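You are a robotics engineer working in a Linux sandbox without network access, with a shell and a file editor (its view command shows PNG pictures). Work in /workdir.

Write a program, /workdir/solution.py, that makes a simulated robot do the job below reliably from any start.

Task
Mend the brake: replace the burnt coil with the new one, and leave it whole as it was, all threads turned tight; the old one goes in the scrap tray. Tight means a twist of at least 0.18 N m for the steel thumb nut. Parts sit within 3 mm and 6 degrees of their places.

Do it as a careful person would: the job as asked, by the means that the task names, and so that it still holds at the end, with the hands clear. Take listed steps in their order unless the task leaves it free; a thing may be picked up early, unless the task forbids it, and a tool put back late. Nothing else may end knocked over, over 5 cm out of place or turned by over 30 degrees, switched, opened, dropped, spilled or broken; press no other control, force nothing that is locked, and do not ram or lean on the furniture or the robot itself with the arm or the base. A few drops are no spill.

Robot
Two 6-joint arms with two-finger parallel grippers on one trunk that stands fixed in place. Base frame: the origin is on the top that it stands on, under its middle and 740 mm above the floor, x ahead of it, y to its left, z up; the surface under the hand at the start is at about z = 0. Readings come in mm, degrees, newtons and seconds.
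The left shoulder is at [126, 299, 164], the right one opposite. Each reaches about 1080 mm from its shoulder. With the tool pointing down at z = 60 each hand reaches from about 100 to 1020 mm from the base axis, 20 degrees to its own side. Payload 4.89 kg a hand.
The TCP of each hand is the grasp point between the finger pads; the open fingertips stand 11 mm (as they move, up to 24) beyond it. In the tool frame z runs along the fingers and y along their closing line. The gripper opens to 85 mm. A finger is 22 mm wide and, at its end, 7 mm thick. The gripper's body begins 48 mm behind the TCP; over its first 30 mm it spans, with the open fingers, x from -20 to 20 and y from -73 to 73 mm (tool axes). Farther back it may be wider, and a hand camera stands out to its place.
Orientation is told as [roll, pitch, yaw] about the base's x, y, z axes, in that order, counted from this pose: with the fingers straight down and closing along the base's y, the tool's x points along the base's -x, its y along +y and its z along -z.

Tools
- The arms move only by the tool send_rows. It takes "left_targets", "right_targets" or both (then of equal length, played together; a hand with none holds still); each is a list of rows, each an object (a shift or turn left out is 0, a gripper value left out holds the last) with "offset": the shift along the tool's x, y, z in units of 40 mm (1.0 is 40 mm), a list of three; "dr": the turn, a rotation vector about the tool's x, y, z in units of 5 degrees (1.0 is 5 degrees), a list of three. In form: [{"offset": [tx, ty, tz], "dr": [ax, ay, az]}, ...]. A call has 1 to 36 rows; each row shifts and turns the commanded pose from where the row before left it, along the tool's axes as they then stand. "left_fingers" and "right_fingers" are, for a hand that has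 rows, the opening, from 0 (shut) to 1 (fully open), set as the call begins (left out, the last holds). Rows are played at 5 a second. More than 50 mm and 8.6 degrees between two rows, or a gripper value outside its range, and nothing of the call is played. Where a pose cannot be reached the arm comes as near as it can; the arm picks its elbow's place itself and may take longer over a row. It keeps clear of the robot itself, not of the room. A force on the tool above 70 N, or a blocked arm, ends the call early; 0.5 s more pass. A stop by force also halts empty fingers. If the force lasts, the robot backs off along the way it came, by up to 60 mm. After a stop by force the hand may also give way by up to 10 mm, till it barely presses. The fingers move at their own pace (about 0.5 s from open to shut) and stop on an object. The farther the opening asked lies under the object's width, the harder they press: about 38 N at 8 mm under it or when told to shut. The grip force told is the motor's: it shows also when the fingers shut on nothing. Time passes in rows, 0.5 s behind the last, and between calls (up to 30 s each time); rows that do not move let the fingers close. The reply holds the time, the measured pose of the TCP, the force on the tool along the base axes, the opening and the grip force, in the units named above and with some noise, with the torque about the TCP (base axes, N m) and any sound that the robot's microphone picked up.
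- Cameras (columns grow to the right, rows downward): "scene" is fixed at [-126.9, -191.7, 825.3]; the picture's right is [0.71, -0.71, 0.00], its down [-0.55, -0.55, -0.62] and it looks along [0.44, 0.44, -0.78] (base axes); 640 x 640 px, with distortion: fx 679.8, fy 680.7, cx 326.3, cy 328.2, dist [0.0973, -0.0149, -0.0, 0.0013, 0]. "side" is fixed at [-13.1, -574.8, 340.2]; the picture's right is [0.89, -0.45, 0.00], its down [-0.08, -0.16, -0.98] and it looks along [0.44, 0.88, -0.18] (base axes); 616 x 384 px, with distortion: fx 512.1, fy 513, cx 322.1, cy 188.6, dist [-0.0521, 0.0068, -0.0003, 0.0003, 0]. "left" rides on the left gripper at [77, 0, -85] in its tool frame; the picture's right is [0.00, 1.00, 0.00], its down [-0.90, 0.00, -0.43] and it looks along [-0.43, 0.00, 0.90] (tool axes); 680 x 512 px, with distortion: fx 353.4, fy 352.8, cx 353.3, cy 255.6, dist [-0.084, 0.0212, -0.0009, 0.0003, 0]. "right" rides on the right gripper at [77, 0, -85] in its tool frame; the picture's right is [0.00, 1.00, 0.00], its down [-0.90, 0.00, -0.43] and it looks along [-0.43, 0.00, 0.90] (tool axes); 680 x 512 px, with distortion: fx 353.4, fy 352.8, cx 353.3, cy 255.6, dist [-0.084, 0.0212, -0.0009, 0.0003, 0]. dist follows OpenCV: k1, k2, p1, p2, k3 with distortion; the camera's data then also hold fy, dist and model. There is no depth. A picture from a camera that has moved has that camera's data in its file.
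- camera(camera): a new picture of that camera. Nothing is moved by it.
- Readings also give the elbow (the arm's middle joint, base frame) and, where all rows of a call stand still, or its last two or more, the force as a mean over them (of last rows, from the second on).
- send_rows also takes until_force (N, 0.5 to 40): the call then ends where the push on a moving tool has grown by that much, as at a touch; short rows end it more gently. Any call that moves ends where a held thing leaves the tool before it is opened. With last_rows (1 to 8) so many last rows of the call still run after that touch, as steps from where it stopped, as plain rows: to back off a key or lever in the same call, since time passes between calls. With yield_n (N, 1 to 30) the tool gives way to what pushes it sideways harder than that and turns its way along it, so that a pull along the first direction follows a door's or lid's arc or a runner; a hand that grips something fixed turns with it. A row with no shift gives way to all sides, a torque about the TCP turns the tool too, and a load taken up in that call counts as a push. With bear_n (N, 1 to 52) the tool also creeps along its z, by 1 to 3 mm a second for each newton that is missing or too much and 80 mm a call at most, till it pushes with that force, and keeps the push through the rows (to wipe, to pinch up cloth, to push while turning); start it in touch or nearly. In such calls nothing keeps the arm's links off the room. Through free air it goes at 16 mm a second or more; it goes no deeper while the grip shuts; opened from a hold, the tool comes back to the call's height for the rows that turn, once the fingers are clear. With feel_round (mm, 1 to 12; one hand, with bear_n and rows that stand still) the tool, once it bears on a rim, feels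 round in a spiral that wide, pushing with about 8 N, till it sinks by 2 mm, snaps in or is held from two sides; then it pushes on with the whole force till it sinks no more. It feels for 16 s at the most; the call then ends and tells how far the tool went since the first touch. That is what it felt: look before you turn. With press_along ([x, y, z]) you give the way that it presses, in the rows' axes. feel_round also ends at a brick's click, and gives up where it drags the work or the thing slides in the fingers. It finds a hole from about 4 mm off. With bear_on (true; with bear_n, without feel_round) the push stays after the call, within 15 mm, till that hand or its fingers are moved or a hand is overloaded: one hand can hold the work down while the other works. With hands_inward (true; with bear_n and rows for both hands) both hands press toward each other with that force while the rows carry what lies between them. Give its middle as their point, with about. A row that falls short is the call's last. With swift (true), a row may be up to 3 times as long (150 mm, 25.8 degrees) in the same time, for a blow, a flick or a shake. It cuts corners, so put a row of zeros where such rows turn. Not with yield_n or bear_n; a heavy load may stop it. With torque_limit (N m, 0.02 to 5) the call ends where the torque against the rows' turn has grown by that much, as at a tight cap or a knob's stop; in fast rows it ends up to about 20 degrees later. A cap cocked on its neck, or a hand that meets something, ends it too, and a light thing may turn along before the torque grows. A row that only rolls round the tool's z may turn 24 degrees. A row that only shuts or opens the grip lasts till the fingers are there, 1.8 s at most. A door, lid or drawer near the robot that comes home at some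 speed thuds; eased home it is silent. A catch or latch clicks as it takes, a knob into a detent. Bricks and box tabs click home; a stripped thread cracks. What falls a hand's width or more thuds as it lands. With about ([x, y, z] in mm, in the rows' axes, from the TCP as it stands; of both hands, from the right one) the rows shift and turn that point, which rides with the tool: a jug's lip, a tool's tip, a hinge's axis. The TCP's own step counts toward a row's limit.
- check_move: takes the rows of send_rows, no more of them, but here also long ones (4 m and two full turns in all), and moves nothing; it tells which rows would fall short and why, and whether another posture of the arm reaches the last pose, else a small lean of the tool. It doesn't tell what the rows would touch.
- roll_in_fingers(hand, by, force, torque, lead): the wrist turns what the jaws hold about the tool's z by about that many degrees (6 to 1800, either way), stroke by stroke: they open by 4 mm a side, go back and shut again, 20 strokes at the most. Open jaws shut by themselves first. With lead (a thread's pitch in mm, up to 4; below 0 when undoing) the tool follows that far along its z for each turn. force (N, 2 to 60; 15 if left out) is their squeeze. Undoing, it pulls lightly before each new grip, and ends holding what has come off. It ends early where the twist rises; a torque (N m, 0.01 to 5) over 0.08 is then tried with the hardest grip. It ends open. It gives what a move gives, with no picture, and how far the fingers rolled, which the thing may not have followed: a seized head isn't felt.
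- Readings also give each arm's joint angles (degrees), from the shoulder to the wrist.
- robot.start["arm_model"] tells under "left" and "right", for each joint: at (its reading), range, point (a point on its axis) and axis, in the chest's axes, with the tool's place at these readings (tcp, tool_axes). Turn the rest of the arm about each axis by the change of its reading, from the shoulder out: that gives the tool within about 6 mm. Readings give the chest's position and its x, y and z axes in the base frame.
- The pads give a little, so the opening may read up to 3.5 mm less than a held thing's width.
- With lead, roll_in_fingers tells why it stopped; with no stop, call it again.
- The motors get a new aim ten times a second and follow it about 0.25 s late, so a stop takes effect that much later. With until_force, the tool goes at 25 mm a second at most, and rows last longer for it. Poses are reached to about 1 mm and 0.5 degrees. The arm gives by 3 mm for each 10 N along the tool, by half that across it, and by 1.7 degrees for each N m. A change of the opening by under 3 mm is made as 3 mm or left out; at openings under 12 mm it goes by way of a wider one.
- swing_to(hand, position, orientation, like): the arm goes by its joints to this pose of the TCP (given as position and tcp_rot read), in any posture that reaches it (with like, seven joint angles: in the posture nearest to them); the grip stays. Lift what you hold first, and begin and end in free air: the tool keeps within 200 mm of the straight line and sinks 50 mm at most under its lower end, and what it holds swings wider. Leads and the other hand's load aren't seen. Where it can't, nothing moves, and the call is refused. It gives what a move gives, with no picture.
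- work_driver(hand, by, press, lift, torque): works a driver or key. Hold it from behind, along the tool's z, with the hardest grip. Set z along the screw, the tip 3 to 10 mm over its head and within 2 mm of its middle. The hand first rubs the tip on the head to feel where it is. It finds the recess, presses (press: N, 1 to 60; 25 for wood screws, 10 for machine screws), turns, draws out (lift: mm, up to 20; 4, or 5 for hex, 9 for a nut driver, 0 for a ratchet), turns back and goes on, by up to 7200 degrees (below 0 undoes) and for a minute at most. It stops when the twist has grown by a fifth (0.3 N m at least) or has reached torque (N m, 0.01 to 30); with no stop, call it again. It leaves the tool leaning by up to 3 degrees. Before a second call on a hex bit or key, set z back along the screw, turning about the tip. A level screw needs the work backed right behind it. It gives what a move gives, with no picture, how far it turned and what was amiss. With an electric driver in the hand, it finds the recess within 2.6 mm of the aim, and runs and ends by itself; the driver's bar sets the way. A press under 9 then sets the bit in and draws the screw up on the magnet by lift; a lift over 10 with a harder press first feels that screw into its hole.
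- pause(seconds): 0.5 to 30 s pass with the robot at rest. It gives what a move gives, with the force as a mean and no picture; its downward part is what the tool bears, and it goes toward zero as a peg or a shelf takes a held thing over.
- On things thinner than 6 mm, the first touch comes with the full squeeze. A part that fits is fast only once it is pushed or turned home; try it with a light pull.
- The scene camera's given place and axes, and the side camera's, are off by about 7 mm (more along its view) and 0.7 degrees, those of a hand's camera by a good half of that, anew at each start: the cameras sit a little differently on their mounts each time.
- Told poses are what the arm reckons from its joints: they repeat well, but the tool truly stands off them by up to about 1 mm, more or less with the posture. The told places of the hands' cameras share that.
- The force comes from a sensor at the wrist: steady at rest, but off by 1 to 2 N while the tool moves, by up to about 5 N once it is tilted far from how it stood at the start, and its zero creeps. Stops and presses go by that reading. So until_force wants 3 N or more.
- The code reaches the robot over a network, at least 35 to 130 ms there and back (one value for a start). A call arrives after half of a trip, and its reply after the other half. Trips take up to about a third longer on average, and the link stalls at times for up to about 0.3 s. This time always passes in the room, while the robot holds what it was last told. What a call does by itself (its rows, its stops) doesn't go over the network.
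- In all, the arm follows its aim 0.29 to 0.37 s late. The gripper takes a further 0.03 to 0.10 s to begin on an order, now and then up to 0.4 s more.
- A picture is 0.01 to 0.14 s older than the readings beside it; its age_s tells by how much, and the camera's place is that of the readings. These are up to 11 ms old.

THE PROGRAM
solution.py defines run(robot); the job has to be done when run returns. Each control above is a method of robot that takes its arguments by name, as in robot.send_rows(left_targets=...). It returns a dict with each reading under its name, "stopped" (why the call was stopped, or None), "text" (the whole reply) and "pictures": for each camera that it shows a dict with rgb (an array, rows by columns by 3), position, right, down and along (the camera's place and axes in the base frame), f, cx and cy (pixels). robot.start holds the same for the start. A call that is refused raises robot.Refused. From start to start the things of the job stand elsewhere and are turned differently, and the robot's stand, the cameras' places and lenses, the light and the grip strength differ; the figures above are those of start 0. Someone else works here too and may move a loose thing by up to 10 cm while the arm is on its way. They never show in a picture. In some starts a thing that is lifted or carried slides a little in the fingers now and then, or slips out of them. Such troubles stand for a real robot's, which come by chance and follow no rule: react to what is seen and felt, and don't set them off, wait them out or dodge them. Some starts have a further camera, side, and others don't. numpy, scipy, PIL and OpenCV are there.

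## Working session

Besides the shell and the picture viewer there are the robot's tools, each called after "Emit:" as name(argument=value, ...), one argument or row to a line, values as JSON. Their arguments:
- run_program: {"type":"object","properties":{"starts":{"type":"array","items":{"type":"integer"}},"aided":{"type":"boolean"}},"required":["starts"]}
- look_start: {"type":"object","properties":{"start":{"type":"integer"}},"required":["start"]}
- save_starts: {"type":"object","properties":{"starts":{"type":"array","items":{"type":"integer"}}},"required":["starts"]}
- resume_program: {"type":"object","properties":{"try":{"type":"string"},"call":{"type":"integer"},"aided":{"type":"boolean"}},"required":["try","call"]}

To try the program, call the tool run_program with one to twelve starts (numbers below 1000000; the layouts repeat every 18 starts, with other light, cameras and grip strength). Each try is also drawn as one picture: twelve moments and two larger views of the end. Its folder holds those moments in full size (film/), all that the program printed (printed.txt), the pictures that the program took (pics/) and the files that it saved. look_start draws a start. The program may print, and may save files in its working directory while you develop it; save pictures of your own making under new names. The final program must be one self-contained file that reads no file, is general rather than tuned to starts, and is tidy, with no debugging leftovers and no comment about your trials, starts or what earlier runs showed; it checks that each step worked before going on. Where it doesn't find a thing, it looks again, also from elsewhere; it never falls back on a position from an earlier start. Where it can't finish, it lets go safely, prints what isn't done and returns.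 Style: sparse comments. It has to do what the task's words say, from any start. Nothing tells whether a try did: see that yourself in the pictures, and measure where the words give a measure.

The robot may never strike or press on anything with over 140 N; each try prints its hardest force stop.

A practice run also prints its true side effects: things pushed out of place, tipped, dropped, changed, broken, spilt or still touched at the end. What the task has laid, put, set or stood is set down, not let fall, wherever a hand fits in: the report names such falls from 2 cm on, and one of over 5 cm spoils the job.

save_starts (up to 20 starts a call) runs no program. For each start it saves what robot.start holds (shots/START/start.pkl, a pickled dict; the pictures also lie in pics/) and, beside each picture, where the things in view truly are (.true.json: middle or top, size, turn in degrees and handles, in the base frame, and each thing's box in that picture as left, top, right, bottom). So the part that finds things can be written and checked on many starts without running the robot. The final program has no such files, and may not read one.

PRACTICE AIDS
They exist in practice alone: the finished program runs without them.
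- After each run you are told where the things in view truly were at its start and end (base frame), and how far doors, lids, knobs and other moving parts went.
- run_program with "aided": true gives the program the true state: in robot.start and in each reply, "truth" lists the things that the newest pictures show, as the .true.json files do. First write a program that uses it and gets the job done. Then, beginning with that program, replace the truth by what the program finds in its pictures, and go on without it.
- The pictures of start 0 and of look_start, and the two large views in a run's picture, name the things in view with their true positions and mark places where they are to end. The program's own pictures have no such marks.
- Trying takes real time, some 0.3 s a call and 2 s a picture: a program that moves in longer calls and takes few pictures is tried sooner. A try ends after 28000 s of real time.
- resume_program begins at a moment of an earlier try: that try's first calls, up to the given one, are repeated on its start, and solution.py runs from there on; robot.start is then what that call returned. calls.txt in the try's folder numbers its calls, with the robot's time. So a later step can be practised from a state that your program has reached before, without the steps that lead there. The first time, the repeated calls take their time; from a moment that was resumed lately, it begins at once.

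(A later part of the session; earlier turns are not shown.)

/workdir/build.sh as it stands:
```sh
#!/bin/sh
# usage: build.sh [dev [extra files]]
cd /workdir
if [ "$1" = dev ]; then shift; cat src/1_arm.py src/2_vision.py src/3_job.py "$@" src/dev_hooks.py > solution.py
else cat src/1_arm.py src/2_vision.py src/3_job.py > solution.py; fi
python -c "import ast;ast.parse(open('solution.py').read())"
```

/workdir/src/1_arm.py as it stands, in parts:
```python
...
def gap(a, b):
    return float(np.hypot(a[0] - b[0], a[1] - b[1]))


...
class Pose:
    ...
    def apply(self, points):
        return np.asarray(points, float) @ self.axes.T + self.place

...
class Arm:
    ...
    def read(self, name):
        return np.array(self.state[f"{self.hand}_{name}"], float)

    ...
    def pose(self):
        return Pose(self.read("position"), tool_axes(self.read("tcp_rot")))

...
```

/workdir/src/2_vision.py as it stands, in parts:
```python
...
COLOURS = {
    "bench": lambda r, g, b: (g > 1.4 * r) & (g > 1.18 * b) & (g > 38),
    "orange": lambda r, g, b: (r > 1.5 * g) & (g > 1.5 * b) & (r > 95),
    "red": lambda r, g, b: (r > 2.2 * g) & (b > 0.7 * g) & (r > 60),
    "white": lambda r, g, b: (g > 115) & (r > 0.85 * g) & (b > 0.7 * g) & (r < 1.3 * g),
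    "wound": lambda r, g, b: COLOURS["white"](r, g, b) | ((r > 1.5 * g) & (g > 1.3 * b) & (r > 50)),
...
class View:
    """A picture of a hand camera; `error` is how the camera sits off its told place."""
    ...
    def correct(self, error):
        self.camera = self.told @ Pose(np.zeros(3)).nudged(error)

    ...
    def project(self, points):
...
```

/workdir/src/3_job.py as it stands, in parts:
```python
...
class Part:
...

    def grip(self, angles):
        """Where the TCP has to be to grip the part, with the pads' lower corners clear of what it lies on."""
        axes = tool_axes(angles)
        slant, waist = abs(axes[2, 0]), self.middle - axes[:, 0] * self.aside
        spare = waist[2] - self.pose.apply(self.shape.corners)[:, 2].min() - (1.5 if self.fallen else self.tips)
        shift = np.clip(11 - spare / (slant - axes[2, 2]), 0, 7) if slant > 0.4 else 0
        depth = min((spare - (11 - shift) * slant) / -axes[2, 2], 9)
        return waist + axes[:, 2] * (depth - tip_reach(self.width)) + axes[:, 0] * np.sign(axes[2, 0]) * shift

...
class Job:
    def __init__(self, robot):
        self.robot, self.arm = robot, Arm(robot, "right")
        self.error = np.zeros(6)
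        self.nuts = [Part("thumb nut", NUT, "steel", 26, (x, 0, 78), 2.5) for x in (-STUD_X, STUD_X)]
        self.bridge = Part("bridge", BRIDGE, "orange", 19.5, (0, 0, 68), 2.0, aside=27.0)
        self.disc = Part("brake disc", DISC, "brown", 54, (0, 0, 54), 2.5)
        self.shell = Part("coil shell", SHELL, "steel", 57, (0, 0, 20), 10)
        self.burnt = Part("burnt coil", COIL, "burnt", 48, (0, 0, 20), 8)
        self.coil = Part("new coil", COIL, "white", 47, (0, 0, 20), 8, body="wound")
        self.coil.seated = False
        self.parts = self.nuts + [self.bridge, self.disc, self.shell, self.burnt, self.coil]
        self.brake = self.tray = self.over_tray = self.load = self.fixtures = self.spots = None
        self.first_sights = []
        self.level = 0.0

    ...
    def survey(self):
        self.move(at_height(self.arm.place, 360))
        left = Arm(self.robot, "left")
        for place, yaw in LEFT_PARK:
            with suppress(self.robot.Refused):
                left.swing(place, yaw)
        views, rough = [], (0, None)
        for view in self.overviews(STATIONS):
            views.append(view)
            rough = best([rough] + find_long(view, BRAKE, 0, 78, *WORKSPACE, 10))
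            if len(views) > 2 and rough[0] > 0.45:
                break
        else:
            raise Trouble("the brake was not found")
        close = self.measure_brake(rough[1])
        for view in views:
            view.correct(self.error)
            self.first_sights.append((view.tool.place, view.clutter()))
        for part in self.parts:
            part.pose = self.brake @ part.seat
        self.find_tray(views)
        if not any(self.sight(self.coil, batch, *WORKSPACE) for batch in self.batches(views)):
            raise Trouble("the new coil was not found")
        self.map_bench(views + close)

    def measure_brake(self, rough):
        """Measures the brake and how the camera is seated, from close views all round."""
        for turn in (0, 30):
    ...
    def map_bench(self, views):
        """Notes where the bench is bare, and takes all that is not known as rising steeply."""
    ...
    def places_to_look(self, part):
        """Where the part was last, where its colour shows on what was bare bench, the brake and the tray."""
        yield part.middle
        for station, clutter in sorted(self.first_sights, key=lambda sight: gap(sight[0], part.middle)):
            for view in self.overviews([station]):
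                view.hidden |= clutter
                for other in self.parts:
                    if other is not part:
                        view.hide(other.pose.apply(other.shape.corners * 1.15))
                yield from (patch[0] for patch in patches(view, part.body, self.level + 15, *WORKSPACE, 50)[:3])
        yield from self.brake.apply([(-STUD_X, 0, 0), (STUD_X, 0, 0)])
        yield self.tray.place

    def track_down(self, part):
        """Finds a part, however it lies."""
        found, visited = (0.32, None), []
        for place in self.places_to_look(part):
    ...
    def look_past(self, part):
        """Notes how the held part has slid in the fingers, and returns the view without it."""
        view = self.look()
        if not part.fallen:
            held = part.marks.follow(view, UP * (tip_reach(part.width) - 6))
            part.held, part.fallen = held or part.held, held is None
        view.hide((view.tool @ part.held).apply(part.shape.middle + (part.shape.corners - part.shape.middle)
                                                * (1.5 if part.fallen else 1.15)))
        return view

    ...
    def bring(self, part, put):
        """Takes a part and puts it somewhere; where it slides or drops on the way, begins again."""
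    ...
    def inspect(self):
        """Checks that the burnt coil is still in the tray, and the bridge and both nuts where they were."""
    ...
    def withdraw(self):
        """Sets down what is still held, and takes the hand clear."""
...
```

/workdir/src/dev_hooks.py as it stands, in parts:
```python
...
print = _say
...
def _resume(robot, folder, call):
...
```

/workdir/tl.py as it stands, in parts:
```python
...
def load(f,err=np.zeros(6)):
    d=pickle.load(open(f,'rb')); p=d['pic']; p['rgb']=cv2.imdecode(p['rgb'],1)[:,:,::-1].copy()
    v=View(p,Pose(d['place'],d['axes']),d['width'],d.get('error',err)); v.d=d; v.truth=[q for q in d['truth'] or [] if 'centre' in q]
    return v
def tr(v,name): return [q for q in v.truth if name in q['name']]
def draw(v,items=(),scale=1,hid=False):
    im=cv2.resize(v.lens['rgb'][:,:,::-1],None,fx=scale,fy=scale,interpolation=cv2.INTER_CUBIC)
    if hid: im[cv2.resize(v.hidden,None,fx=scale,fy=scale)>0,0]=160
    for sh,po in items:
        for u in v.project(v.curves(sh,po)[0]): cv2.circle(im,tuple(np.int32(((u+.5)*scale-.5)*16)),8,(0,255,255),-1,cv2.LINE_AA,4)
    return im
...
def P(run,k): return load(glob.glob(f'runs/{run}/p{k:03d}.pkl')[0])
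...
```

```bash
cd /workdir && cat src/2_vision.py
```

```text
def arc(x, y, z, radius, count, span=(0, 360)):
    """Points of a level circle, each with its outward normal."""
    a = np.radians(span[0] + (span[1] - span[0]) * (np.arange(count) + 0.5) / count)
    normal = np.c_[np.cos(a), np.sin(a), 0 * a]
    return np.c_[normal * radius + [x, y, z], normal]


def line(a, b, z, count):
    """Points of a level line whose outside lies to its right, each with that normal."""
    a, b = np.array(a, float), np.array(b, float)
    along = (b - a) / np.linalg.norm(b - a)
    points = a + (b - a) * np.linspace(0, 1, count)[:, None]
    return np.c_[points, np.full(count, z), np.tile([along[1], -along[0], 0], (count, 1))]


def oblong(half_x, half_y, z, count):
    x, y = half_x - 4, half_y - 4
    return np.vstack([line((-x, -half_y), (x, -half_y), z, count), line((half_x, -y), (half_x, y), z, count),
                      line((x, half_y), (-x, half_y), z, count), line((-half_x, y), (-half_x, -y), z, count)])


class Shape:
    """The edges of a part: its outline, drawn up from `base` to `height`, the holes in it, and a hub under it."""

    def __init__(self, height, outline, holes, face=None, crease=True, base=0.0, hub=None):
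        self.height, self.outline, self.holes, self.face = height, outline, holes, face
        self.crease, self.base, self.hub = crease, base, hub
        self.middle = UP * (base + height) / 2
        self.radius = np.abs(outline[:, 1]).max()
        self.corners = np.vstack([outline[:, :3], outline[:, :3] - UP * (height - base)] + ([hub.corners] if hub else []))

    def edges(self, camera, far=True):
        """Points and tangents that show from this place, in the part's frame; with `far`, also those of the far end."""
        facing = ((camera - self.outline[:, :3]) * self.outline[:, 3:]).sum(1) > 0
        curves = [np.zeros((0, 6))]
        for z, shows in ((self.height, camera[2] > self.height), (self.base, camera[2] < self.base)):
            shift = np.r_[UP * (z - self.height), 0, 0, 0]
            if shows:
                curves.append(self.outline[self.crease | ~facing] + shift)
            elif far or not self.crease:
                curves.append(self.outline[facing] + shift)
            if shows and not (self.hub and z == self.base):
                curves.append(self.holes + shift)
        curves = np.vstack(curves)
        edges = curves[:, :3], np.cross(UP, curves[:, 3:])
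        if self.hub and camera[2] < self.base:
            return tuple(map(np.vstack, zip(edges, self.hub.edges(camera, far))))
        return edges


def ring(radius, bore, height, **more):
    return Shape(height, arc(0, 0, height, radius, 48 if radius > 10 else 24), arc(0, 0, height, bore, 24 if bore < 20 else 48),
                 arc(0, 0, height, (radius + bore) / 2, 24)[:, :3], **more)


STUD_X, STUD_TOP, PIN_TOP = 55.0, 86.0, 74.0
TRAY_HALF, TRAY_HEIGHT, TRAY_FLOOR = np.array([65.0, 60.0]), 28.0, 4.0
NUT = ring(13.1, 3.4, 16, base=6.3, hub=ring(6.7, 3.4, 6.3))
DISC = ring(26.9, 5.0, 12)
SHELL = ring(28.4, 24.8, 34)
COIL = ring(24.1, 10.4, 30)
BRIDGE = Shape(
    10,
    np.vstack([arc(55, 0, 10, 12, 20, (-115, 115)), arc(-55, 0, 10, 12, 20, (65, 295))]
              + [line((x - 16, -9.6), (x + 16, -9.6), 10, 10) for x in (-27.5, 27.5)]
              + [line((x + 16, 9.6), (x - 16, 9.6), 10, 10) for x in (-27.5, 27.5)]),
    np.vstack([arc(-55, 0, 10, 4.3, 16), arc(0, 0, 10, 4.7, 16), arc(55, 0, 10, 4.3, 16)]),
    np.vstack([line((12, 0), (42, 0), 10, 10), line((-12, 0), (-42, 0), 10, 10)])[:, :3], crease=False)
SCREWS = [arc(x, y, 10.5, r, n) for x in (-87, 87) for y in (-47, 47) for r, n in ((4.8, 14), (2.4, 10))]
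PLATE = Shape(7.5, oblong(94.9, 54.9, 7.5, 16), np.vstack(SCREWS), crease=False)
BRAKE = Shape(7.5, PLATE.outline,
              np.vstack(SCREWS + [arc(x, 0, 94, r, n) for x in (-STUD_X, STUD_X) for r, n in ((13.1, 40), (3.3, 20))]),
              crease=False)

# Rough tests on colours that are scaled so that the bench reads BENCH.
BENCH = np.array([52.0, 100.0, 68.0])
COLOURS = {
    "bench": lambda r, g, b: (g > 1.4 * r) & (g > 1.18 * b) & (g > 38),
    "orange": lambda r, g, b: (r > 1.5 * g) & (g > 1.5 * b) & (r > 95),
    "red": lambda r, g, b: (r > 2.2 * g) & (b > 0.7 * g) & (r > 60),
    "white": lambda r, g, b: (g > 115) & (r > 0.85 * g) & (b > 0.7 * g) & (r < 1.3 * g),
    "wound": lambda r, g, b: COLOURS["white"](r, g, b) | ((r > 1.5 * g) & (g > 1.3 * b) & (r > 50)),
    "brown": lambda r, g, b: (r > 1.25 * g) & (g > 1.2 * b) & (r < 190),
    "burnt": lambda r, g, b: (r > 0.95 * g) & (g < 100) & (r < 1.9 * g) & (b > 0.6 * g),
    "steel": lambda r, g, b: (r > 0.72 * g) & (r < 1.25 * g) & (b > 0.75 * g) & (g > 35),
}


def sample(image, pixels):
    flat = np.ascontiguousarray(pixels, np.float32).reshape(-1, 1, 2)
    parts = [cv2.remap(image, flat[k:k + 30000], None, cv2.INTER_LINEAR) for k in range(0, len(flat), 30000)]
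    return np.concatenate(parts).reshape(pixels.shape[:-1] + image.shape[2:])


class View:
    """A picture of a hand camera; `error` is how the camera sits off its told place."""

    def __init__(self, picture, tool, width, error):
        self.lens = picture
        axes = Rotation.from_matrix(np.array([picture["right"], picture["down"], picture["along"]]).T)
        self.told, self.tool = Pose(picture["position"], axes.as_matrix()), tool
        self.correct(error)
        self.hidden = np.ones(picture["rgb"].shape[:2], np.uint8)
        self.hidden[4:-4, 4:-4] = 0
        tip = tip_reach(width)
        for side in (-1, 1):
            for xs, ys, zs in (((-13, 13), (width / 2 - 1, width / 2 + 11), (-30, tip + 1)),
                               ((-19, 19), (width / 2, width / 2 + 36), (-45, tip - 40)),
                               ((-21, 21), (0, 60), (-55, -45))):
                self.hide(tool.apply([(x, side * y, z) for x in xs for y in ys for z in zs]))
        raw = cv2.GaussianBlur(picture["rgb"].astype(np.float32), (0, 0), 0.8)
        green = (raw[..., 1] > 1.25 * raw[..., 0]) & (raw[..., 1] > 1.1 * raw[..., 2]) & (self.hidden == 0)
        gain = BENCH / np.median(raw[green], axis=0) if green.mean() > 0.03 else np.ones(3)
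        self.image = raw * gain.astype(np.float32)
        self.dx = cv2.Sobel(self.image, -1, 1, 0, ksize=3) / 8
        self.dy = cv2.Sobel(self.image, -1, 0, 1, ksize=3) / 8
        field = np.dstack([(self.dx ** 2 - self.dy ** 2).sum(2), 2 * (self.dx * self.dy).sum(2)])
        field /= np.linalg.norm(field, axis=2, keepdims=True) + 16
        self.field = cv2.GaussianBlur(field, (0, 0), 0.8)

    def correct(self, error):
        self.camera = self.told @ Pose(np.zeros(3)).nudged(error)

    def hide(self, points):
        cv2.fillConvexPoly(self.hidden, cv2.convexHull(self.project(points).astype(np.int32)), 1)

    def clutter(self):
        """The pixels that do not show the bare bench, and those next to them."""
        return cv2.dilate((~COLOURS["bench"](*np.moveaxis(self.image, -1, 0))).astype(np.uint8), np.ones((5, 5), np.uint8))

    def project(self, points):
        q = (np.asarray(points, float) - self.camera.place) @ self.camera.axes
        depth = np.maximum(q[..., 2], 1.0)
        x, y = np.clip(q[..., 0] / depth, -2, 2), np.clip(q[..., 1] / depth, -2, 2)
        k1, k2, p1, p2, k3 = self.lens["dist"]
        r2 = x * x + y * y
        k = 1 + r2 * (k1 + r2 * (k2 + r2 * k3))
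        return np.stack([self.lens["f"] * (x * k + 2 * p1 * x * y + p2 * (r2 + 2 * x * x)) + self.lens["cx"],
                         self.lens["fy"] * (y * k + p1 * (r2 + 2 * y * y) + 2 * p2 * x * y) + self.lens["cy"]], -1)

    def shows(self, pixels):
        return sample((1 - self.hidden).astype(np.float32), pixels) > 0.99

    def has_colour(self, colour, points):
        """For each point: whether it has that colour, and whether it is in view."""
        pixels = self.project(points)
        seen = self.shows(pixels)
        return COLOURS[colour](*np.moveaxis(sample(self.image, pixels), -1, 0)) & seen, seen

    def colour_share(self, colour, points):
        match, seen = self.has_colour(colour, points)
        return match.sum(-1) / np.maximum(seen.sum(-1), 0.5 * seen.shape[-1])

    def normals(self, points, tangents):
        pixels = self.project(points)
        along = self.project(points + 0.1 * tangents) - pixels
        along /= np.linalg.norm(along, axis=-1, keepdims=True) + 1e-9
        return pixels, np.stack([along[..., 1], -along[..., 0]], -1)

    def agreement(self, points, tangents):
        """How well the picture's edges run along these curves, from about 0 to 1."""
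        pixels, n = self.normals(points, tangents)
        field, seen = sample(self.field, pixels), self.shows(pixels)
        votes = field[..., 0] * (n[..., 0] ** 2 - n[..., 1] ** 2) + field[..., 1] * 2 * n[..., 0] * n[..., 1]
        return (votes * seen).sum(-1) / np.maximum(seen.sum(-1), 0.7 * seen.shape[-1])

    def trace(self, points, tangents, reach):
        """The nearest strong edge across each curve point: its pixel, normal and weight."""
        pixels, n = self.normals(points, tangents)
        steps = np.arange(-reach, reach + 0.01, 0.5)
        across = pixels[:, None] + steps[:, None] * n[:, None]
        slope = np.linalg.norm(sample(self.dx, across) * n[:, None, :1] + sample(self.dy, across) * n[:, None, 1:], axis=2)
        peaks = np.zeros(slope.shape, bool)
        peaks[:, 1:-1] = (slope[:, 1:-1] >= slope[:, 2:]) & (slope[:, 1:-1] > slope[:, :-2])
        i = np.arange(len(pixels))
        k = np.argmax(peaks * slope * np.exp(-0.5 * (steps / reach) ** 2), 1).clip(1, len(steps) - 2)
        before, here, after = slope[i, k - 1], slope[i, k], slope[i, k + 1]
        offset = steps[k] + 0.25 * np.clip((before - after) / np.minimum(before - 2 * here + after, -1e-6), -2, 2)
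        weight = peaks[i, k] * (here > 3) * self.shows(pixels) * np.minimum(here / 10, 1)
        return pixels + offset[:, None] * n, n, weight

    def curves(self, shape, pose, far=True):
        points, tangents = shape.edges(pose.inverse().apply(self.camera.place), far)
        return pose.apply(points), tangents @ pose.axes.T

    def score(self, shape, pose):
        return float(self.agreement(*self.curves(shape, pose, far=False)))


class Marks:
    """The edges of a gripped part that would move in the picture if it slid, kept in the tool's frame."""

    def __init__(self, view, shape, pose, held):
        self.held = held
        points, tangents = view.curves(shape, pose, far=False)
        across = np.abs(tangents @ view.tool.axes[:, 1]) > 0.6
        points, tangents = points[across], tangents[across]
        trials = points + np.linspace(-1, 1, 21)[:, None, None] * np.cross(tangents, pose.axes[:, 2])
        scores = np.array([view.agreement(trial[:, None], tangents[:, None]) for trial in trials])
        clear = scores.max(0) >= min(0.5, np.median(scores.max(0)))
        self.points = view.tool.inverse().apply(trials[scores.argmax(0), np.arange(len(points))][clear])
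        self.tangents = tangents[clear] @ view.tool.axes

    def follow(self, view, pads):
        """The part's pose in the tool's frame, after any slide along the fingers and turn about `pads`; None if unclear."""
        shifts, turns = np.reshape(np.meshgrid(np.arange(-6, 20.1, 0.25), np.arange(-12, 12.1, 1)), (2, -1))
        axes = Rotation.from_euler("y", turns[:, None], degrees=True).as_matrix()
        places = pads - axes @ pads + shifts[:, None] * UP
        points = view.tool.apply(self.points @ axes.transpose(0, 2, 1) + places[:, None])
        scores = view.agreement(points, self.tangents @ axes.transpose(0, 2, 1) @ view.tool.axes.T)
        k = np.argmax(scores * (1 - 0.02 * np.abs(turns)))
        still = scores[(np.abs(shifts) < 0.6) & (np.abs(turns) < 1.5)].max()
        if scores[k] < 0.33:
            return None
        return Pose(places[k], axes[k]) @ self.held if scores[k] > 1.25 * still else self.held


def fit(views, shape, pose, freedom, error=None, reaches=(4, 3, 2, 1.5)):
    """Draws a part's pose onto the edges in the views; given `error`, the camera's seat as well."""
    spread = np.r_[freedom, [] if error is None else [5, 5, 8, 0.7, 0.7, 0.7]] + 1e-4
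    x = np.r_[np.zeros(6), [] if error is None else error]

    def placed(x):
        if error is not None:
            for view in views:
                view.correct(x[6:])
        return pose.nudged(x[:6])

    for reach in reaches:
        now, found = placed(x), []
        for view in views:
            points, tangents = view.curves(shape, now)
            found.append((view, now.inverse().apply(points), *view.trace(points, tangents, reach)))

        def misses(u):
            now = placed(u * spread)
            off = np.concatenate([((view.project(now.apply(points)) - pixels) * n).sum(1) * weight
                                  for view, points, pixels, n, weight in found]) / (reach / 4)
            return np.r_[np.sign(off) * np.sqrt(np.log1p(off ** 2)) * 0.5, u]

        x = least_squares(misses, x / spread, diff_step=None, max_nfev=6).x * spread
    return placed(x) if error is None else (placed(x), x[6:])


def grid(centre, reach, pitch, z):
    steps = np.arange(-reach, reach + 0.01, pitch)
    x, y = np.meshgrid(centre[0] + steps, centre[1] + steps, indexing="ij")
    return np.dstack([x, y, np.full_like(x, z)])


def best_shifts(view, shape, pose, shifts, count=1):
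    """The shifts of the pose, well apart, at which the part's edges agree best with the view."""
    points, tangents = view.curves(shape, pose, far=False)
    scores = np.concatenate([view.agreement(points + shifts[k:k + 2000, None], tangents)
                             for k in range(0, len(shifts), 2000)])
    found = []
    while len(found) < count and scores.max() > -1:
        k = np.argmax(scores)
        found.append((float(scores[k]), Pose(pose.place + shifts[k], pose.axes)))
        scores[np.linalg.norm(shifts - shifts[k], axis=1) < 6] = -1
    return found


def patches(view, colour, z, centre, reach, least):
    """Patches of one colour on a level plane, as (middle, length, width, direction), largest first."""
    plane = grid(centre, reach, 1.5, z)
    mask = view.has_colour(colour, plane)[0].astype(np.uint8)
    mask = cv2.morphologyEx(mask, cv2.MORPH_CLOSE, np.ones((3, 3), np.uint8))
    count, labels, stats, _ = cv2.connectedComponentsWithStats(cv2.morphologyEx(mask, cv2.MORPH_OPEN, np.ones((2, 2), np.uint8)))
    found = []
    for k in sorted(range(1, count), key=lambda k: -stats[k, cv2.CC_STAT_AREA]):
        if stats[k, cv2.CC_STAT_AREA] * 1.5 ** 2 > least:
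            middle, (a, b), direction = cv2.minAreaRect(plane[labels == k][:, :2].astype(np.float32))
            found.append((np.array(middle), max(a, b), min(a, b), wrap(direction + (90 if b > a else 0), 180)))
    return found


def find_ring(view, shape, colour, z, centre, reach):
    """Round parts that stand at height z, as (score, pose), best first."""
    pitch = max(0.8, (view.camera.place[2] - z - shape.height) / view.lens["f"] * 1.5)
    places = grid(centre, reach, pitch, z).reshape(-1, 3)
    for probe in (shape.face[::8], shape.face[::2]):
        if len(places):
            places = places[view.colour_share(colour, places[:, None] + probe) > 0.45]
    if not len(places):
        return []
    found = []
    for score, pose in best_shifts(view, shape, Pose(at_height(centre, z)), places - at_height(centre, z), 5):
        if score > 0.3:
            pose = fit([view], shape, pose, [3, 3, 0, 0, 0, 0], reaches=(2.5, 1.5))
            if view.colour_share(colour, pose.apply(shape.face)) > 0.6:
                found.append((view.score(shape, pose), pose))
    return sorted(found, key=lambda item: -item[0])


def find_long(view, shape, z, top, centre, reach, slack):
    """The bridge, or the brake that bears it, as (score, pose), best first."""
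    found = []
    for middle, length, width, direction in patches(view, "orange", top, centre, reach, 600)[:4]:
        if length < 55 or length > 190:
            continue
        along = turned(direction)
        spare = slack + max(0.0, 134 - length) / 2
        shifts = np.array([along @ (u, v, 0) for u in np.arange(-spare, spare, 1.25) for v in np.arange(-slack, slack, 1.25)])
        trials = [best_shifts(view, shape, Pose(at_height(middle, z), turned(direction + turn)), shifts)[0]
                  for turn in np.arange(-7.5, 7.6, 1.5)]
        pose = fit([view], shape, best(trials)[1], [3, 3, 0, 0, 0, 2])
        found.append((view.score(shape, pose), pose))
    return sorted(found, key=lambda item: -item[0])


def calibrate(views, pose, error):
    """The brake's pose and the camera's seat, from views at several turns of the wrist."""
    marks = BRAKE.holes[::6, :3]
    shifts = grid((0, 0), 14, 0.8, 0).reshape(-1, 3)
    spread = np.array([8, 8, 1, 0.1, 0.1, 2, 5, 5, 8, 0.7, 0.7, 0.7])
    pixels = []
    for view in views:
        starts = [best_shifts(view, BRAKE, pose.nudged([0, 0, rise, 0, 0, 0]), shifts)[0] for rise in (-6, -3, 0, 3, 6)]
        seen = fit([view], BRAKE, best(starts)[1], [3, 3, 5, 0.7, 0.7, 1])
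        pixels.append(view.project(seen.apply(marks)))

    def misses(u):
        x = u * spread
        for view in views:
            view.correct(x[6:])
        off = [view.project(pose.nudged(x[:6]).apply(marks)) - seen for view, seen in zip(views, pixels)]
        return np.r_[np.ravel(off), u]

    x = least_squares(misses, np.r_[np.zeros(6), error] / spread, loss="soft_l1").x * spread
    return fit(views, BRAKE, pose.nudged(x[:6]), [3, 3, 1, 0.1, 0.1, 1], x[6:], (3, 2, 1.5))


def find_tray(view, z, centre, reach):
    """The red tray, as (score, pose): red along its walls, and none around them."""
    plane = grid(centre, reach + 100, 3, z + TRAY_HEIGHT)
    red, seen = view.has_colour("red", plane)
    votes = 2.0 * red - seen
    around, found = grid((0, 0), 99, 3, 0), []
    for yaw in range(-90, 90, 4):
        outside = (np.abs(around @ turned(yaw))[..., :2] - TRAY_HALF).max(2)
        pattern = -np.sign(outside) * (np.abs(outside) < 14)
        match = cv2.filter2D(votes, -1, pattern / (pattern > 0).sum() / 2, borderType=cv2.BORDER_CONSTANT)
        k = np.unravel_index(np.argmax(match), match.shape)
        found.append((float(match[k]), Pose(at_height(plane[k], z), turned(yaw))))
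    return best(found)


def solid_places(views, colour, centre, reach, radius):
    """The space that has this colour from most sides, and the places where it is gathered most."""
    space = np.stack([grid(centre, reach, 3, centre[2] + z) for z in range(0, 100, 3)])
    match, seen = np.sum([view.has_colour(colour, space) for view in views], 0)
    solid = (match > 0.6 * seen) & (seen > 1)
    density = np.subtract(*(gaussian_filter(solid * 1.0, radius / k, mode="constant") for k in (4.5, 2.5)))
    peaks = (density == maximum_filter(density, int(radius / 2))) & (density > 0.05)
    return space[solid], space[peaks][np.argsort(-density[peaks])]


def ring_turns(both_ways):
    """Axes spread evenly over the upper half of all directions, or over all."""
    k = np.arange(240 if both_ways else 120)
    return Rotation.from_euler("yz", np.c_[np.arccos(1 - k / 120), 2.4 * k]).as_matrix()


def bar_turns(along):
    """Turns of a bar that points roughly this way."""
    yaw, pitch = np.degrees([np.arctan2(along[1], along[0]), -np.arcsin(along[2])])
    angles = [(roll, pitch + up, yaw + left) for roll in range(-75, 91, 15) for up in (-4, 0, 4) for left in (-3, 0, 3)]
    return Rotation.from_euler("xyz", angles, degrees=True).as_matrix()


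def likely_poses(views, shape, centre, turns, count):
    """The poses round a place at which the part's edges agree best with blurred views."""
    pitch = shape.radius / 8
    shifts = np.vstack([grid((0, 0), 6 * pitch, pitch, z * pitch).reshape(-1, 3) for z in range(-8, 6)])
    poses = [Pose(centre - axes @ shape.middle, axes) for axes in turns]
    scores = np.zeros((len(poses), len(shifts)))
    for view in views:
        blur = 0.7 * pitch * view.lens["f"] / np.linalg.norm(view.camera.place - centre)
        field = cv2.GaussianBlur(view.field * (view.hidden == 0)[..., None], (0, 0), blur).view(np.complex64)
        stride = [1, field.shape[1]]
        moved = np.rint(view.project(centre + shifts) - view.project(centre)).astype(int) @ stride
        for score, pose in zip(scores, poses):
            pixels, n = (values[::2] for values in view.normals(*view.curves(shape, pose)))
            votes = field.take(moved[:, None] + np.rint(pixels).astype(int) @ stride, mode="clip")
            score += (votes @ ((n @ [1, -1j]) ** 2).astype(np.complex64)).real / len(n)
    found = []
    for _ in range(count):
        turn, shift = np.unravel_index(np.argmax(scores), scores.shape)
        found.append(Pose(poses[turn].place + shifts[shift], turns[turn]))
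        scores[turns[:, :, 2] @ turns[turn][:, 2] > 0.9] = -1
    return found


def credit(views, shape, colour, pose, level):
    """How well a pose explains the views. Only upper edges count: the lower ones are lost in shadows and mirror images."""
    middle, corners = pose.apply(shape.middle), pose.apply(shape.corners)
    inside = middle + 0.85 * (corners[corners[:, 2] > middle[2]] - middle)
    if corners[:, 2].min() < level - 3 or np.mean([view.colour_share(colour, inside) for view in views]) < 0.3:
        return 0.0
    halo, credits = arc(0, 0, 0, 1.5 * np.linalg.norm(corners - middle, axis=1).max(), 24)[:, :3], []
    for view in views:
        points, tangents = view.curves(shape, pose)
        upper = points[:, 2] > middle[2] - 1
        apart = 1 - view.colour_share(colour, middle + halo @ view.camera.axes.T)
        credits.append(view.agreement(points[upper], tangents[upper]) * apart if upper.any() else 0)
    return float(np.mean(credits))


def find_fallen(views, shape, colour, centre, reach):
    """A part that may lie in any way on or over the level of `centre`, as (score, pose)."""
    solid, places = solid_places(views, colour, centre, reach, shape.radius)
    for place in places[:8]:
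        if shape is BRIDGE:
            near = solid[np.linalg.norm(solid - place, axis=1) < 140]
            along = np.linalg.svd(near - near.mean(0), full_matrices=False)[2][0]
            ends = np.percentile((near - near.mean(0)) @ along, (0.5, 99.5))
            place, turns = near.mean(0) + along * ends.mean(), bar_turns(along)
        else:
            turns = ring_turns(shape.hub is not None)
        fits = [fit(views, shape, pose, [3, 3, 3, 6, 6, 6]) for pose in likely_poses(views, shape, place, turns, 3)]
        yield best((credit(views, shape, colour, pose, centre[2]), pose) for pose in fits)
```

```bash
cd /workdir && cat src/dev_hooks.py src/x.py tl.py odd.sh moved.py
```

```text
import pickle as _pk, sys as _sys, traceback as _tb
np.set_printoptions(precision=2, suppress=True, linewidth=200)
_LOG = open('log.txt', 'w', buffering=1)
_N = [0]
def _say(*a, **k): _print(*a, file=_LOG, **k)
_print = print
print = _say
def _enc(v, job):
    if isinstance(v, Pose): return ('Pose', v.place, v.axes)
    if isinstance(v, Part): return ('Part', job.parts.index(v))
    if isinstance(v, Marks): return ('Marks', {k: _enc(x, job) for k, x in v.__dict__.items()})
    return v
def _dec(v, job):
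    if isinstance(v, tuple) and len(v) and isinstance(v[0], str) and v[0] == 'Pose': return Pose(v[1], v[2])
    if isinstance(v, tuple) and len(v) and isinstance(v[0], str) and v[0] == 'Part': return job.parts[v[1]]
    if isinstance(v, tuple) and len(v) and isinstance(v[0], str) and v[0] == 'Marks':
        m = Marks.__new__(Marks); m.__dict__.update({k: _dec(x, job) for k, x in v[1].items()}); return m
    return v
def _state(job):
    own = {k: _enc(v, job) for k, v in job.__dict__.items() if k not in ('robot', 'arm', 'nuts', 'parts', 'bridge', 'disc', 'shell', 'burnt', 'coil')}
    parts = [{k: _enc(v, job) for k, v in p.__dict__.items() if k in ('pose', 'held', 'marks', 'seat', 'seated', 'fallen', 'parked_yaw')} for p in job.parts]
    arm = {k: v for k, v in job.arm.__dict__.items() if k not in ('robot', 'state')}
    arm['state'] = {k: v for k, v in job.arm.state.items() if k != 'pictures'}
    _pk.dump((own, parts, arm), open(f'state{job.robot.calls}.pkl', 'wb'))
def _resume(robot, folder, call):
    own, parts, arm = _pk.load(open(f'/workdir/runs/{folder}/state{call}.pkl', 'rb'))
    init = Arm.__init__
    def fake(self, robot, hand): self.__dict__.update(arm); self.robot = robot
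    Arm.__init__ = fake; job = Job(robot); Arm.__init__ = init
    job.__dict__.update({k: _dec(v, job) for k, v in own.items()})
    for p, d in zip(job.parts, parts): p.__dict__.update({k: _dec(v, job) for k, v in d.items()})
    robot.calls = call
    return job
class _Robot:
    def __init__(self, robot): self._r = robot; self.calls = 0; self.last = None
    def __getattr__(self, n):
        f = getattr(self._r, n)
        if n in ('start', 'Refused') or not callable(f): return f
        def g(**k):
            self.calls += 1
            r = f(**k); self.last = r
            if r.get('stopped') and 'as much as was asked' not in r['stopped'] and 'torque grew' not in r['stopped'] and 'rose to the torque' not in r['stopped']: _say('   STOP', self.calls, n, r['stopped'][:110])
            return r
        return g
def _look(self):
    reply = self.robot.camera(camera='right')
    p = dict(reply['pictures']['right']); p['rgb'] = cv2.imencode('.png', p['rgb'][:, :, ::-1])[1]
    who = _sys._getframe(1).f_code.co_name
    held = self.load and (self.load.name, self.load.held.place, self.load.held.axes)
    _pk.dump(dict(pic=p, place=self.arm.pose.place, axes=self.arm.pose.axes, width=self.arm.width, truth=reply.get('truth'), error=self.error, who=who, held=held, call=self.robot.calls, level=getattr(self, 'level', 0)), open(f'p{_N[0]:03d}.pkl', 'wb'))
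    self._pic = _N[0]; _N[0] += 1
    return View(reply['pictures']['right'], self.arm.pose, self.arm.width, self.error)
Job.look = _look
_ff = find_fallen
def find_fallen(views, shape, colour, centre, reach):
    r = list(_ff(views, shape, colour, centre, reach))
    _say(f'  FALLEN p{_N[0] - len(views)}+{len(views)} {centre[:2]}', [f'{s:.2f}@{np.round(p.apply(shape.middle)).astype(int)}' for s, p in r if s > 0.25])
    return r
def _wrap(name, depth):
    f = getattr(Job, name, None)
    if f is None: return
    def g(self, *a, **k):
        part = next((x for x in a if isinstance(x, Part)), None)
        if depth == 0: _state(self); _say(f'{name} {part.name if part else ""} call {self.robot.calls} t {self.arm.state["clock"]:.0f} pic {_N[0]}')
        try: r = f(self, *a, **k)
        except Trouble as e:
            _say(f'  !! {name}: {e} call {self.robot.calls} pic {_N[0]} at {self.arm.pose.place}'); raise
        if name == 'study_grip':
            _say(f'  {name} p{self._pic} {r} w {self.arm.width:.1f} held {part.held.place} angles {self.arm.angles}')
        elif name == 'look_past':
            if part.fallen: _say(f'  past p{self._pic} SLID? fallen')
            elif part.held is not part.marks.held: _say(f'  past p{self._pic} SLID {part.held.place - part.marks.held.place} pitch {part.pitch:.1f}')
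        elif name == 'track_down':
            t = [q for q in self.robot.last.get('truth') or [] if 'centre' in q]; c = part.pose.apply(UP * part.shape.height / 2)
            t = min(t, key=lambda q: np.linalg.norm(q['centre'] - c), default=None)
            _say(f'  TRACK p{self._pic} {c} tilt {part.pose.tilt:.0f} true', t and (t['name'], t['centre'], t['tilt']))
        elif name == 'plan_rescue': _say('  PLAN', r, f'room {room(part.opening - 4, part.grip(r), r, self.columns(part)):.0f}')
        elif name == 'let_go': _say('  let go', self.arm.angles)
        elif name == 'in_tray': _say('  in tray', r, self.burnt.pose.place)
        elif name == 'on_thread': _say('T' if r else 'free', end=' ')
        elif name == 'lower': _say(f'  lower {a[0]} -> {r if r is None else round(r, 2)} F {self.arm.read("contact_force")}')
        elif name == 'sight': _say(f'  sight p{self._pic} {r} {part.pose.place}')
        elif name == 'survey': _say('  brake', self.brake.place, round(self.brake.yaw, 2), 'err', self.error)
        return r
    setattr(Job, name, g)
for _n in ('survey', 'take', 'park', 'scrap', 'fit_in', 'unscrew', 'screw_on', 'stand_up', 'inspect'): _wrap(_n, 0)
for _n in ('study_grip', 'look_past', 'lower', 'sight', 'on_thread', 'track_down', 'plan_rescue', 'in_tray'): _wrap(_n, 1)
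_run = run
def run(robot):
    try: _run(_Robot(robot))
    except Exception:
        _say(_tb.format_exc()); _print('CRASH')


def run(robot):
    job = _resume(robot, '020_start101', 29); arm = job.arm
    go = Job.go
    def logged(self, place=None, angles=None, **how):
        r = go(self, place, angles, **how)
        if arm.place[2] < 120 and gap(arm.place, job.nuts[0].seat.place + job.brake.place) < 90: _say(f'\n@{robot.calls} off {np.round(arm.pose.place - arm.place, 1)} z {arm.place[2]:.1f} yaw {arm.yaw:.0f} F {np.round(arm.read("contact_force"))} w {arm.width:.0f} {r or ""}', end='')
        return r
    Job.go = logged
    job.bring(job.nuts[0], job.park)
    job.bring(job.nuts[0], job.screw_on)
    job.withdraw()
import pickle,sys,glob,time
exec(open('src/1_arm.py').read()+open('src/2_vision.py').read())
np.set_printoptions(precision=2,suppress=True,linewidth=200)
from mont import mont
def load(f,err=np.zeros(6)):
    d=pickle.load(open(f,'rb')); p=d['pic']; p['rgb']=cv2.imdecode(p['rgb'],1)[:,:,::-1].copy()
    v=View(p,Pose(d['place'],d['axes']),d['width'],d.get('error',err)); v.d=d; v.truth=[q for q in d['truth'] or [] if 'centre' in q]
    return v
def tr(v,name): return [q for q in v.truth if name in q['name']]
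def draw(v,items=(),scale=1,hid=False):
    im=cv2.resize(v.lens['rgb'][:,:,::-1],None,fx=scale,fy=scale,interpolation=cv2.INTER_CUBIC)
    if hid: im[cv2.resize(v.hidden,None,fx=scale,fy=scale)>0,0]=160
    for sh,po in items:
        for u in v.project(v.curves(sh,po)[0]): cv2.circle(im,tuple(np.int32(((u+.5)*scale-.5)*16)),8,(0,255,255),-1,cv2.LINE_AA,4)
    return im
SH={'thumb nut':NUT,'bridge':BRIDGE,'brake disc':DISC,'coil shell':SHELL,'burnt coil':COIL,'new coil':COIL}
TN={'thumb nut':'thumb nut','bridge':'bridge','brake disc':'disc','coil shell':'shell','burnt coil':'burnt','new coil':'new coil'}
def crop(v,items,centre,half,scale):
    im=draw(v,items,scale); u=np.int32(v.project(centre)*scale); h=int(half*scale)
    im=cv2.copyMakeBorder(im,h,h,h,h,0); return np.ascontiguousarray(im[u[1]:u[1]+2*h,u[0]:u[0]+2*h])
def P(run,k): return load(glob.glob(f'runs/{run}/p{k:03d}.pkl')[0])
def drops():
    out=[]
    for R in sorted(glob.glob('runs/018_start*')+glob.glob('runs/019_start*')):
        for l in open(R+'/log.txt',errors='ignore'):
            if l.startswith('DROP ('):
                d=eval(l[5:].replace('np.float64',''))
                if d[2]: out.append((R[5:],)+d)
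    return out
#!/bin/sh
# prints the unusual lines of each log of a run
for d in runs/$1_start*; do echo "== ${d#runs/}: $(grep -c . $d/log.txt) lines; $(tail -40 $d/log.txt | grep -o 'The brake is mended\|^Stopped: [^.]*\|^Traceback' | head -1)"; grep -n 'STOP\|!! \|SLID\|TRACK' $d/log.txt | grep -v 'it sank' | cut -c1-170 | head -${2:-4}; done
# when did the leaflet or tray move?
import pickle,glob,sys,numpy as np
from scipy.spatial.transform import Rotation as Ro
for R in sorted(glob.glob(f'runs/{sys.argv[1]}_start*')):
    last={}
    for f in sorted(glob.glob(R+'/p[0-9]*.pkl')):
        d=pickle.load(open(f,'rb'))
        for q in d['truth'] or []:
            if q['name'] in('leaflet','scrap tray') and 'centre' in q:
                if q['name'] in last and np.abs(np.subtract(q['centre'],last[q['name']][0])).max()>1: print(R[5:],q['name'],last[q['name']],'->',q['centre'],f[-8:-4],d['who'],d['call'],np.round(d['place']))
                last[q['name']]=(q['centre'],f[-8:-4],d['call'])
```

```bash
cd /workdir && tail -22 runs/024_start116/log.txt | cut -c1-200 && cat mont.py && python - <<'E'
from tl import *
ims=[]
for k in (46,47,48):
    v=P('024_start116',k); print(k,v.d['who'],v.d['place'],[(q['name'],q['centre']) for q in tr(v,'thumb')])
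    im=draw(v); u=v.project([395,267,8]); cv2.circle(im,tuple(np.int32(u)),30,(0,0,255),1); ims.append(cv2.resize(im,None,fx=.7,fy=.7))
cv2.imwrite('v/a.png',np.hstack(ims))
E
```

```text
  sight p35 True [320.03 199.91   0.07]
  lower [320.03 199.91  26.32] -> None F [0.  0.1 0.1]
  study_grip p36 True w 25.5 held [ 0.74  0.   25.93] angles [  0.    0.  155.1]
screw_on thumb nut call 299 t 524 pic 37
  lower [224.82 253.37 110.03] -> 0.17 F [ 0.3 -0.5  0.3]
T take thumb nut call 337 t 619 pic 38
  sight p38 True [329.9  150.47   0.07]
  lower [329.9  150.47  26.32] -> None F [-0.2  0.  -0.2]
  study_grip p39 True w 25.5 held [ 0.19  0.   26.33] angles [  0.    0.  135.5]
   STOP 347 send_rows stopped in row 7 (right hand): the held thing left the tool; the commanded pose is now the measured one
  !! take: the thumb nut slipped out of the fingers call 347 pic 40 at [329.5 150.7 138.1]
the thumb nut slipped out of the fingers
take thumb nut call 347 t 636 pic 40
stand_up thumb nut call 347 t 636 pic 40
  FALLEN p40+6 [329.58 150.64] ['0.40@[225 254  90]']
  FALLEN p49+5 [224.96 254.13] ['0.78@[225 254  89]']
  FALLEN p54+6 [224.92 144.13] []
  FALLEN p60+6 [185.  -9.] []
  !! track_down: the thumb nut was not found call 428 pic 66 at [263.6  44.4 149.8]
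  !! stand_up: the thumb nut was not found call 428 pic 66 at [263.6  44.4 149.8]
  !! take: the thumb nut was not found call 428 pic 66 at [263.6  44.4 149.8]
Stopped: the thumb nut was not found. Not done: tightening a thumb nut; checking the brake.
import cv2,numpy as np,sys
def mont(files,cols,scale,out,labels=None):
    ims=[]
    for i,f in enumerate(files):
        im=cv2.imread(f) if isinstance(f,str) else f
        im=cv2.resize(im,None,fx=scale,fy=scale,interpolation=cv2.INTER_AREA if scale<1 else cv2.INTER_CUBIC)
        cv2.putText(im,labels[i] if labels else str(i),(5,18),0,0.6,(0,255,255),2)
        ims.append(im)
    h=max(i.shape[0] for i in ims);w=max(i.shape[1] for i in ims)
    rows=(len(ims)+cols-1)//cols
    M=np.zeros((rows*h,cols*w,3),np.uint8)
    for i,im in enumerate(ims):
        M[i//cols*h:i//cols*h+im.shape[0],i%cols*w:i%cols*w+im.shape[1]]=im
    cv2.imwrite(out,M)
if __name__=='__main__':
    mont(sys.argv[4:],int(sys.argv[1]),float(sys.argv[2]),sys.argv[3],[f.split('/')[-1][:-4] for f in sys.argv[4:]])
46 overviews [300.4 250.6 320. ] [('steel thumb nut', [225.0, 255.0, 86.0]), ('steel thumb nut', [395.0, 267.0, 8.0])]
47 overviews [419.7  70.1 370.7] [('steel thumb nut', [225.0, 255.0, 86.0]), ('steel thumb nut', [395.0, 267.0, 8.0])]
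48 overviews [ 300.5 -121.2  320.4] [('steel thumb nut', [225.0, 255.0, 86.0]), ('steel thumb nut', [395.0, 267.0, 8.0])]
```

View /workdir/v/a.png

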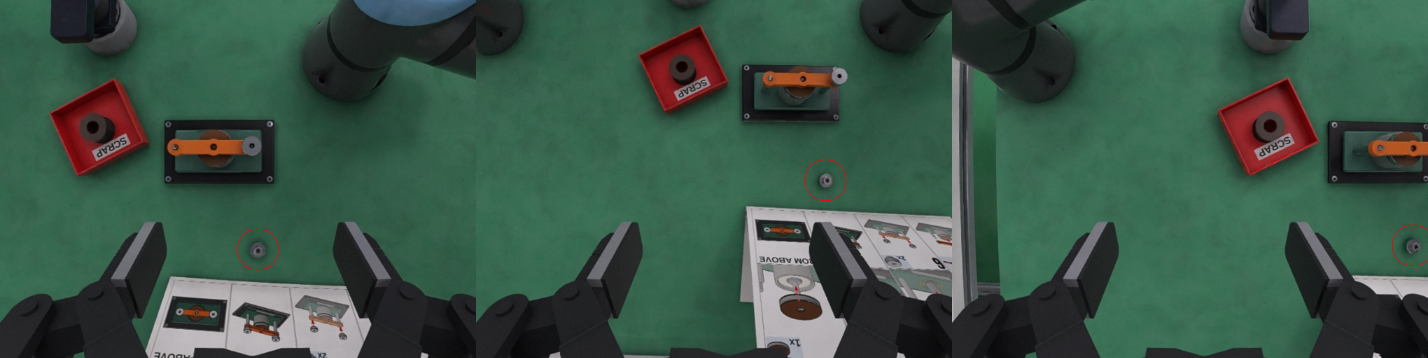

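```bash
cd /workdir && python - <<'E'
import re
p='src/2_vision.py'; s=open(p).read()
s=s.replace('''    def hide(self, points):
        cv2.fillConvexPoly(self.hidden, cv2.convexHull(self.project(points).astype(np.int32)), 1)

    def clutter(self):
        """The pixels that do not show the bare bench, and those next to them."""
        return cv2.dilate((~COLOURS["bench"](*np.moveaxis(self.image, -1, 0))).astype(np.uint8), np.ones((5, 5), np.uint8))
''','''    def paint(self, mask, points, value):
        return cv2.fillConvexPoly(mask, cv2.convexHull(self.project(points).astype(np.int32)), value)

    def hide(self, points):
        self.paint(self.hidden, points, 1)

    def clutter(self, but):
        """The pixels that do not show the bare bench and those next to them, but for a thing within these points."""
        other = ~COLOURS["bench"](*np.moveaxis(self.image, -1, 0))
        return cv2.dilate(self.paint(other.astype(np.uint8), but, 0), np.ones((5, 5), np.uint8))
''')
open(p,'w').write(s)
p='src/3_job.py'; s=open(p).read()
s=s.replace('''            view.correct(self.error)
            self.first_sights.append((view.tool.place, view.clutter()))
''','''            view.correct(self.error)
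''')
s=s.replace('''        self.map_bench(views + close)

''','''        self.map_bench(views + close)
        self.first_sights = [(view.tool.place, view.clutter(self.coil.envelope(1.3))) for view in views]

''')
s=s.replace('''    def grip(self, angles):
''','''    def envelope(self, scale, pose=None):
        return (pose or self.pose).apply(self.shape.middle + scale * (self.shape.corners - self.shape.middle))

    def grip(self, angles):
''')
s=s.replace('''                        view.hide(other.pose.apply(other.shape.corners * 1.15))
''','''                        view.hide(other.envelope(1.2))
''')
s=s.replace('''        view.hide((view.tool @ part.held).apply(part.shape.middle + (part.shape.corners - part.shape.middle)
                                                * (1.5 if part.fallen else 1.15)))
''','''        view.hide(part.envelope(1.5 if part.fallen else 1.15, view.tool @ part.held))
''')
s=s.replace('''        """Where the part was last, where its colour shows on what was bare bench, the brake and the tray."""''','''        """Where the part was last, where its colour shows on what was bare, the brake, the tray and the bench around."""''')
s=s.replace('''        yield self.tray.place

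''','''        yield self.tray.place
        lattice = self.spots[(self.spots[:, :2] % 120 < 10).all(1)]
        yield from sorted(lattice, key=lambda spot: gap(spot, part.middle))[:10]

''')
s=s.replace('''self.fixtures = self.spots = None
        self.first_sights = []
''','''self.fixtures = self.spots = self.first_sights = None
''')
open(p,'w').write(s)
E
cat > src/x.py <<'E'


def run(robot):
    job = _resume(robot, '024_start116', 347)
    import pickle
    sights = []
    for k in range(3):
        d = pickle.load(open(f'/workdir/runs/024_start116/p{k:03d}.pkl', 'rb')); p = d['pic']; p['rgb'] = cv2.imdecode(p['rgb'], 1)[:, :, ::-1].copy()
        v = View(p, Pose(d['place'], d['axes']), d['width'], job.error)
        sights.append((v.tool.place, v.clutter(job.coil.envelope(1.3, Pose([387, 266, 0])))))
    job.first_sights = sights
    job.bring(job.nuts[[n.seated for n in job.nuts].index(False)], job.screw_on)
    job.inspect()
    print('The brake is mended.')
    job.withdraw()
E
./build.sh dev src/x.py; grep -n "first_sights\|envelope" src/3_job.py
```

```text
38:    def envelope(self, scale, pose=None):
99:        self.brake = self.tray = self.over_tray = self.load = self.fixtures = self.spots = self.first_sights = None
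203:        self.first_sights = [(view.tool.place, view.clutter(self.coil.envelope(1.3))) for view in views]
278:        for station, clutter in sorted(self.first_sights, key=lambda sight: gap(sight[0], part.middle)):
283:                        view.hide(other.envelope(1.2))
456:        view.hide(part.envelope(1.5 if part.fallen else 1.15, view.tool @ part.held))
```

Emit:
resume_program(
  try="024_start116",
  call=347,
  aided=true,
)

```text
start 116: the program ran to its end; ended at 899 s after 145 calls; force stops 0; side effects: none; picture: runs/025_start116/film.png
truly, at the start (base frame, mm): spool brake body middle [225.0, 200.0, 43.0], turned -90.0 degrees; new coil middle [387.0, 266.0, 15.0], turned 48.0 degrees; steel coil shell middle [225.0, 200.0, 37.0], turned -90.0 degrees; lined brake disc middle [225.0, 200.0, 60.0], turned -90.0 degrees; orange brake bridge middle [225.0, 200.0, 73.0], turned -90.0 degrees; steel thumb nut middle [225.0, 255.0, 86.0], turned -90.0 degrees; steel thumb nut middle [225.0, 145.0, 86.0], turned -90.0 degrees; scrap tray top [185.0, -7.0, 4.0], turned -64.0 degrees; leaflet middle [554.0, 317.0, 133.0], turned -93.0 degrees; scrap tray middle [185.0, -7.0, 14.0], turned -64.0 degrees
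truly, at the end (base frame, mm): spool brake body middle [225.0, 200.0, 43.0], turned -90.0 degrees; new coil middle [225.0, 200.0, 35.0], turned 63.0 degrees; steel coil shell middle [224.0, 201.0, 37.0], turned -90.0 degrees; lined brake disc middle [225.0, 200.0, 60.0], turned -90.0 degrees; orange brake bridge middle [225.0, 201.0, 73.0], turned -90.0 degrees; steel thumb nut middle [225.0, 255.0, 86.0], turned 87.0 degrees; steel thumb nut middle [225.0, 145.0, 86.0], turned -179.0 degrees; burnt coil middle [186.0, -8.0, 19.0], turned -111.0 degrees; scrap tray top [185.0, -7.0, 4.0], turned -64.0 degrees; leaflet middle [554.0, 317.0, 133.0], turned -93.0 degrees; scrap tray middle [185.0, -7.0, 14.0], turned -64.0 degrees
```

```bash
cd /workdir && ./odd.sh 025 8; ./build.sh && wc -l solution.py && python - <<'E'
import ast,collections,re
src=open('solution.py').read(); t=ast.parse(src)
names=collections.Counter(re.findall(r'[A-Za-z_]\w*',src))
defs=[n.name for n in ast.walk(t) if isinstance(n,(ast.FunctionDef,ast.ClassDef))]
for n in ast.walk(t):
    if isinstance(n,ast.Name) and isinstance(n.ctx,ast.Store): defs.append(n.id)
    if isinstance(n,ast.Attribute) and isinstance(n.ctx,ast.Store): defs.append(n.attr)
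    if isinstance(n,ast.alias): defs.append(n.asname or n.name)
    if isinstance(n,ast.arg): defs.append(n.arg)
print('used once:',sorted({d for d in defs if names[d]<2}))
print('max line',max(map(len,src.splitlines())))
print([l for l in src.splitlines() if '#' in l or 'print(' in l or 'open(' in l])
E
grep -il "crack" runs/02[045]_start*/calls.txt; grep -ho "sound[^;]*\|heard[^;]*" runs/024_start*/calls.txt | sort | uniq -c | sort -rn | head
```

```text
== 025_start116: 20 lines; The brake is mended
5:  TRACK p12 [395.26 266.37   7.51] tilt 179 true ('steel thumb nut', [395.0, 267.0, 8.0], 180)
9:  past p13 SLID? fallen
12:  TRACK p19 [342.24 177.1    8.06] tilt 1 true ('steel thumb nut', [342.0, 178.0, 8.0], 0)
1326 solution.py
used once: ['__matmul__']
max line 129
['# Rough tests on colours that are scaled so that the bench reads BENCH.', '    # Moving', '    # Seeing', '    # Handling', '    # Threads', '        self.arm.place[2] = self.arm.pose.place[2]  # a thread draws the commanded pose along', '    # The job', '                print(trouble)', '            print(f"Stopped: {trouble}. Not done: " + "; ".join(name for name, _ in steps[done:]) + ".")', '        print("The brake is mended.")']
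```

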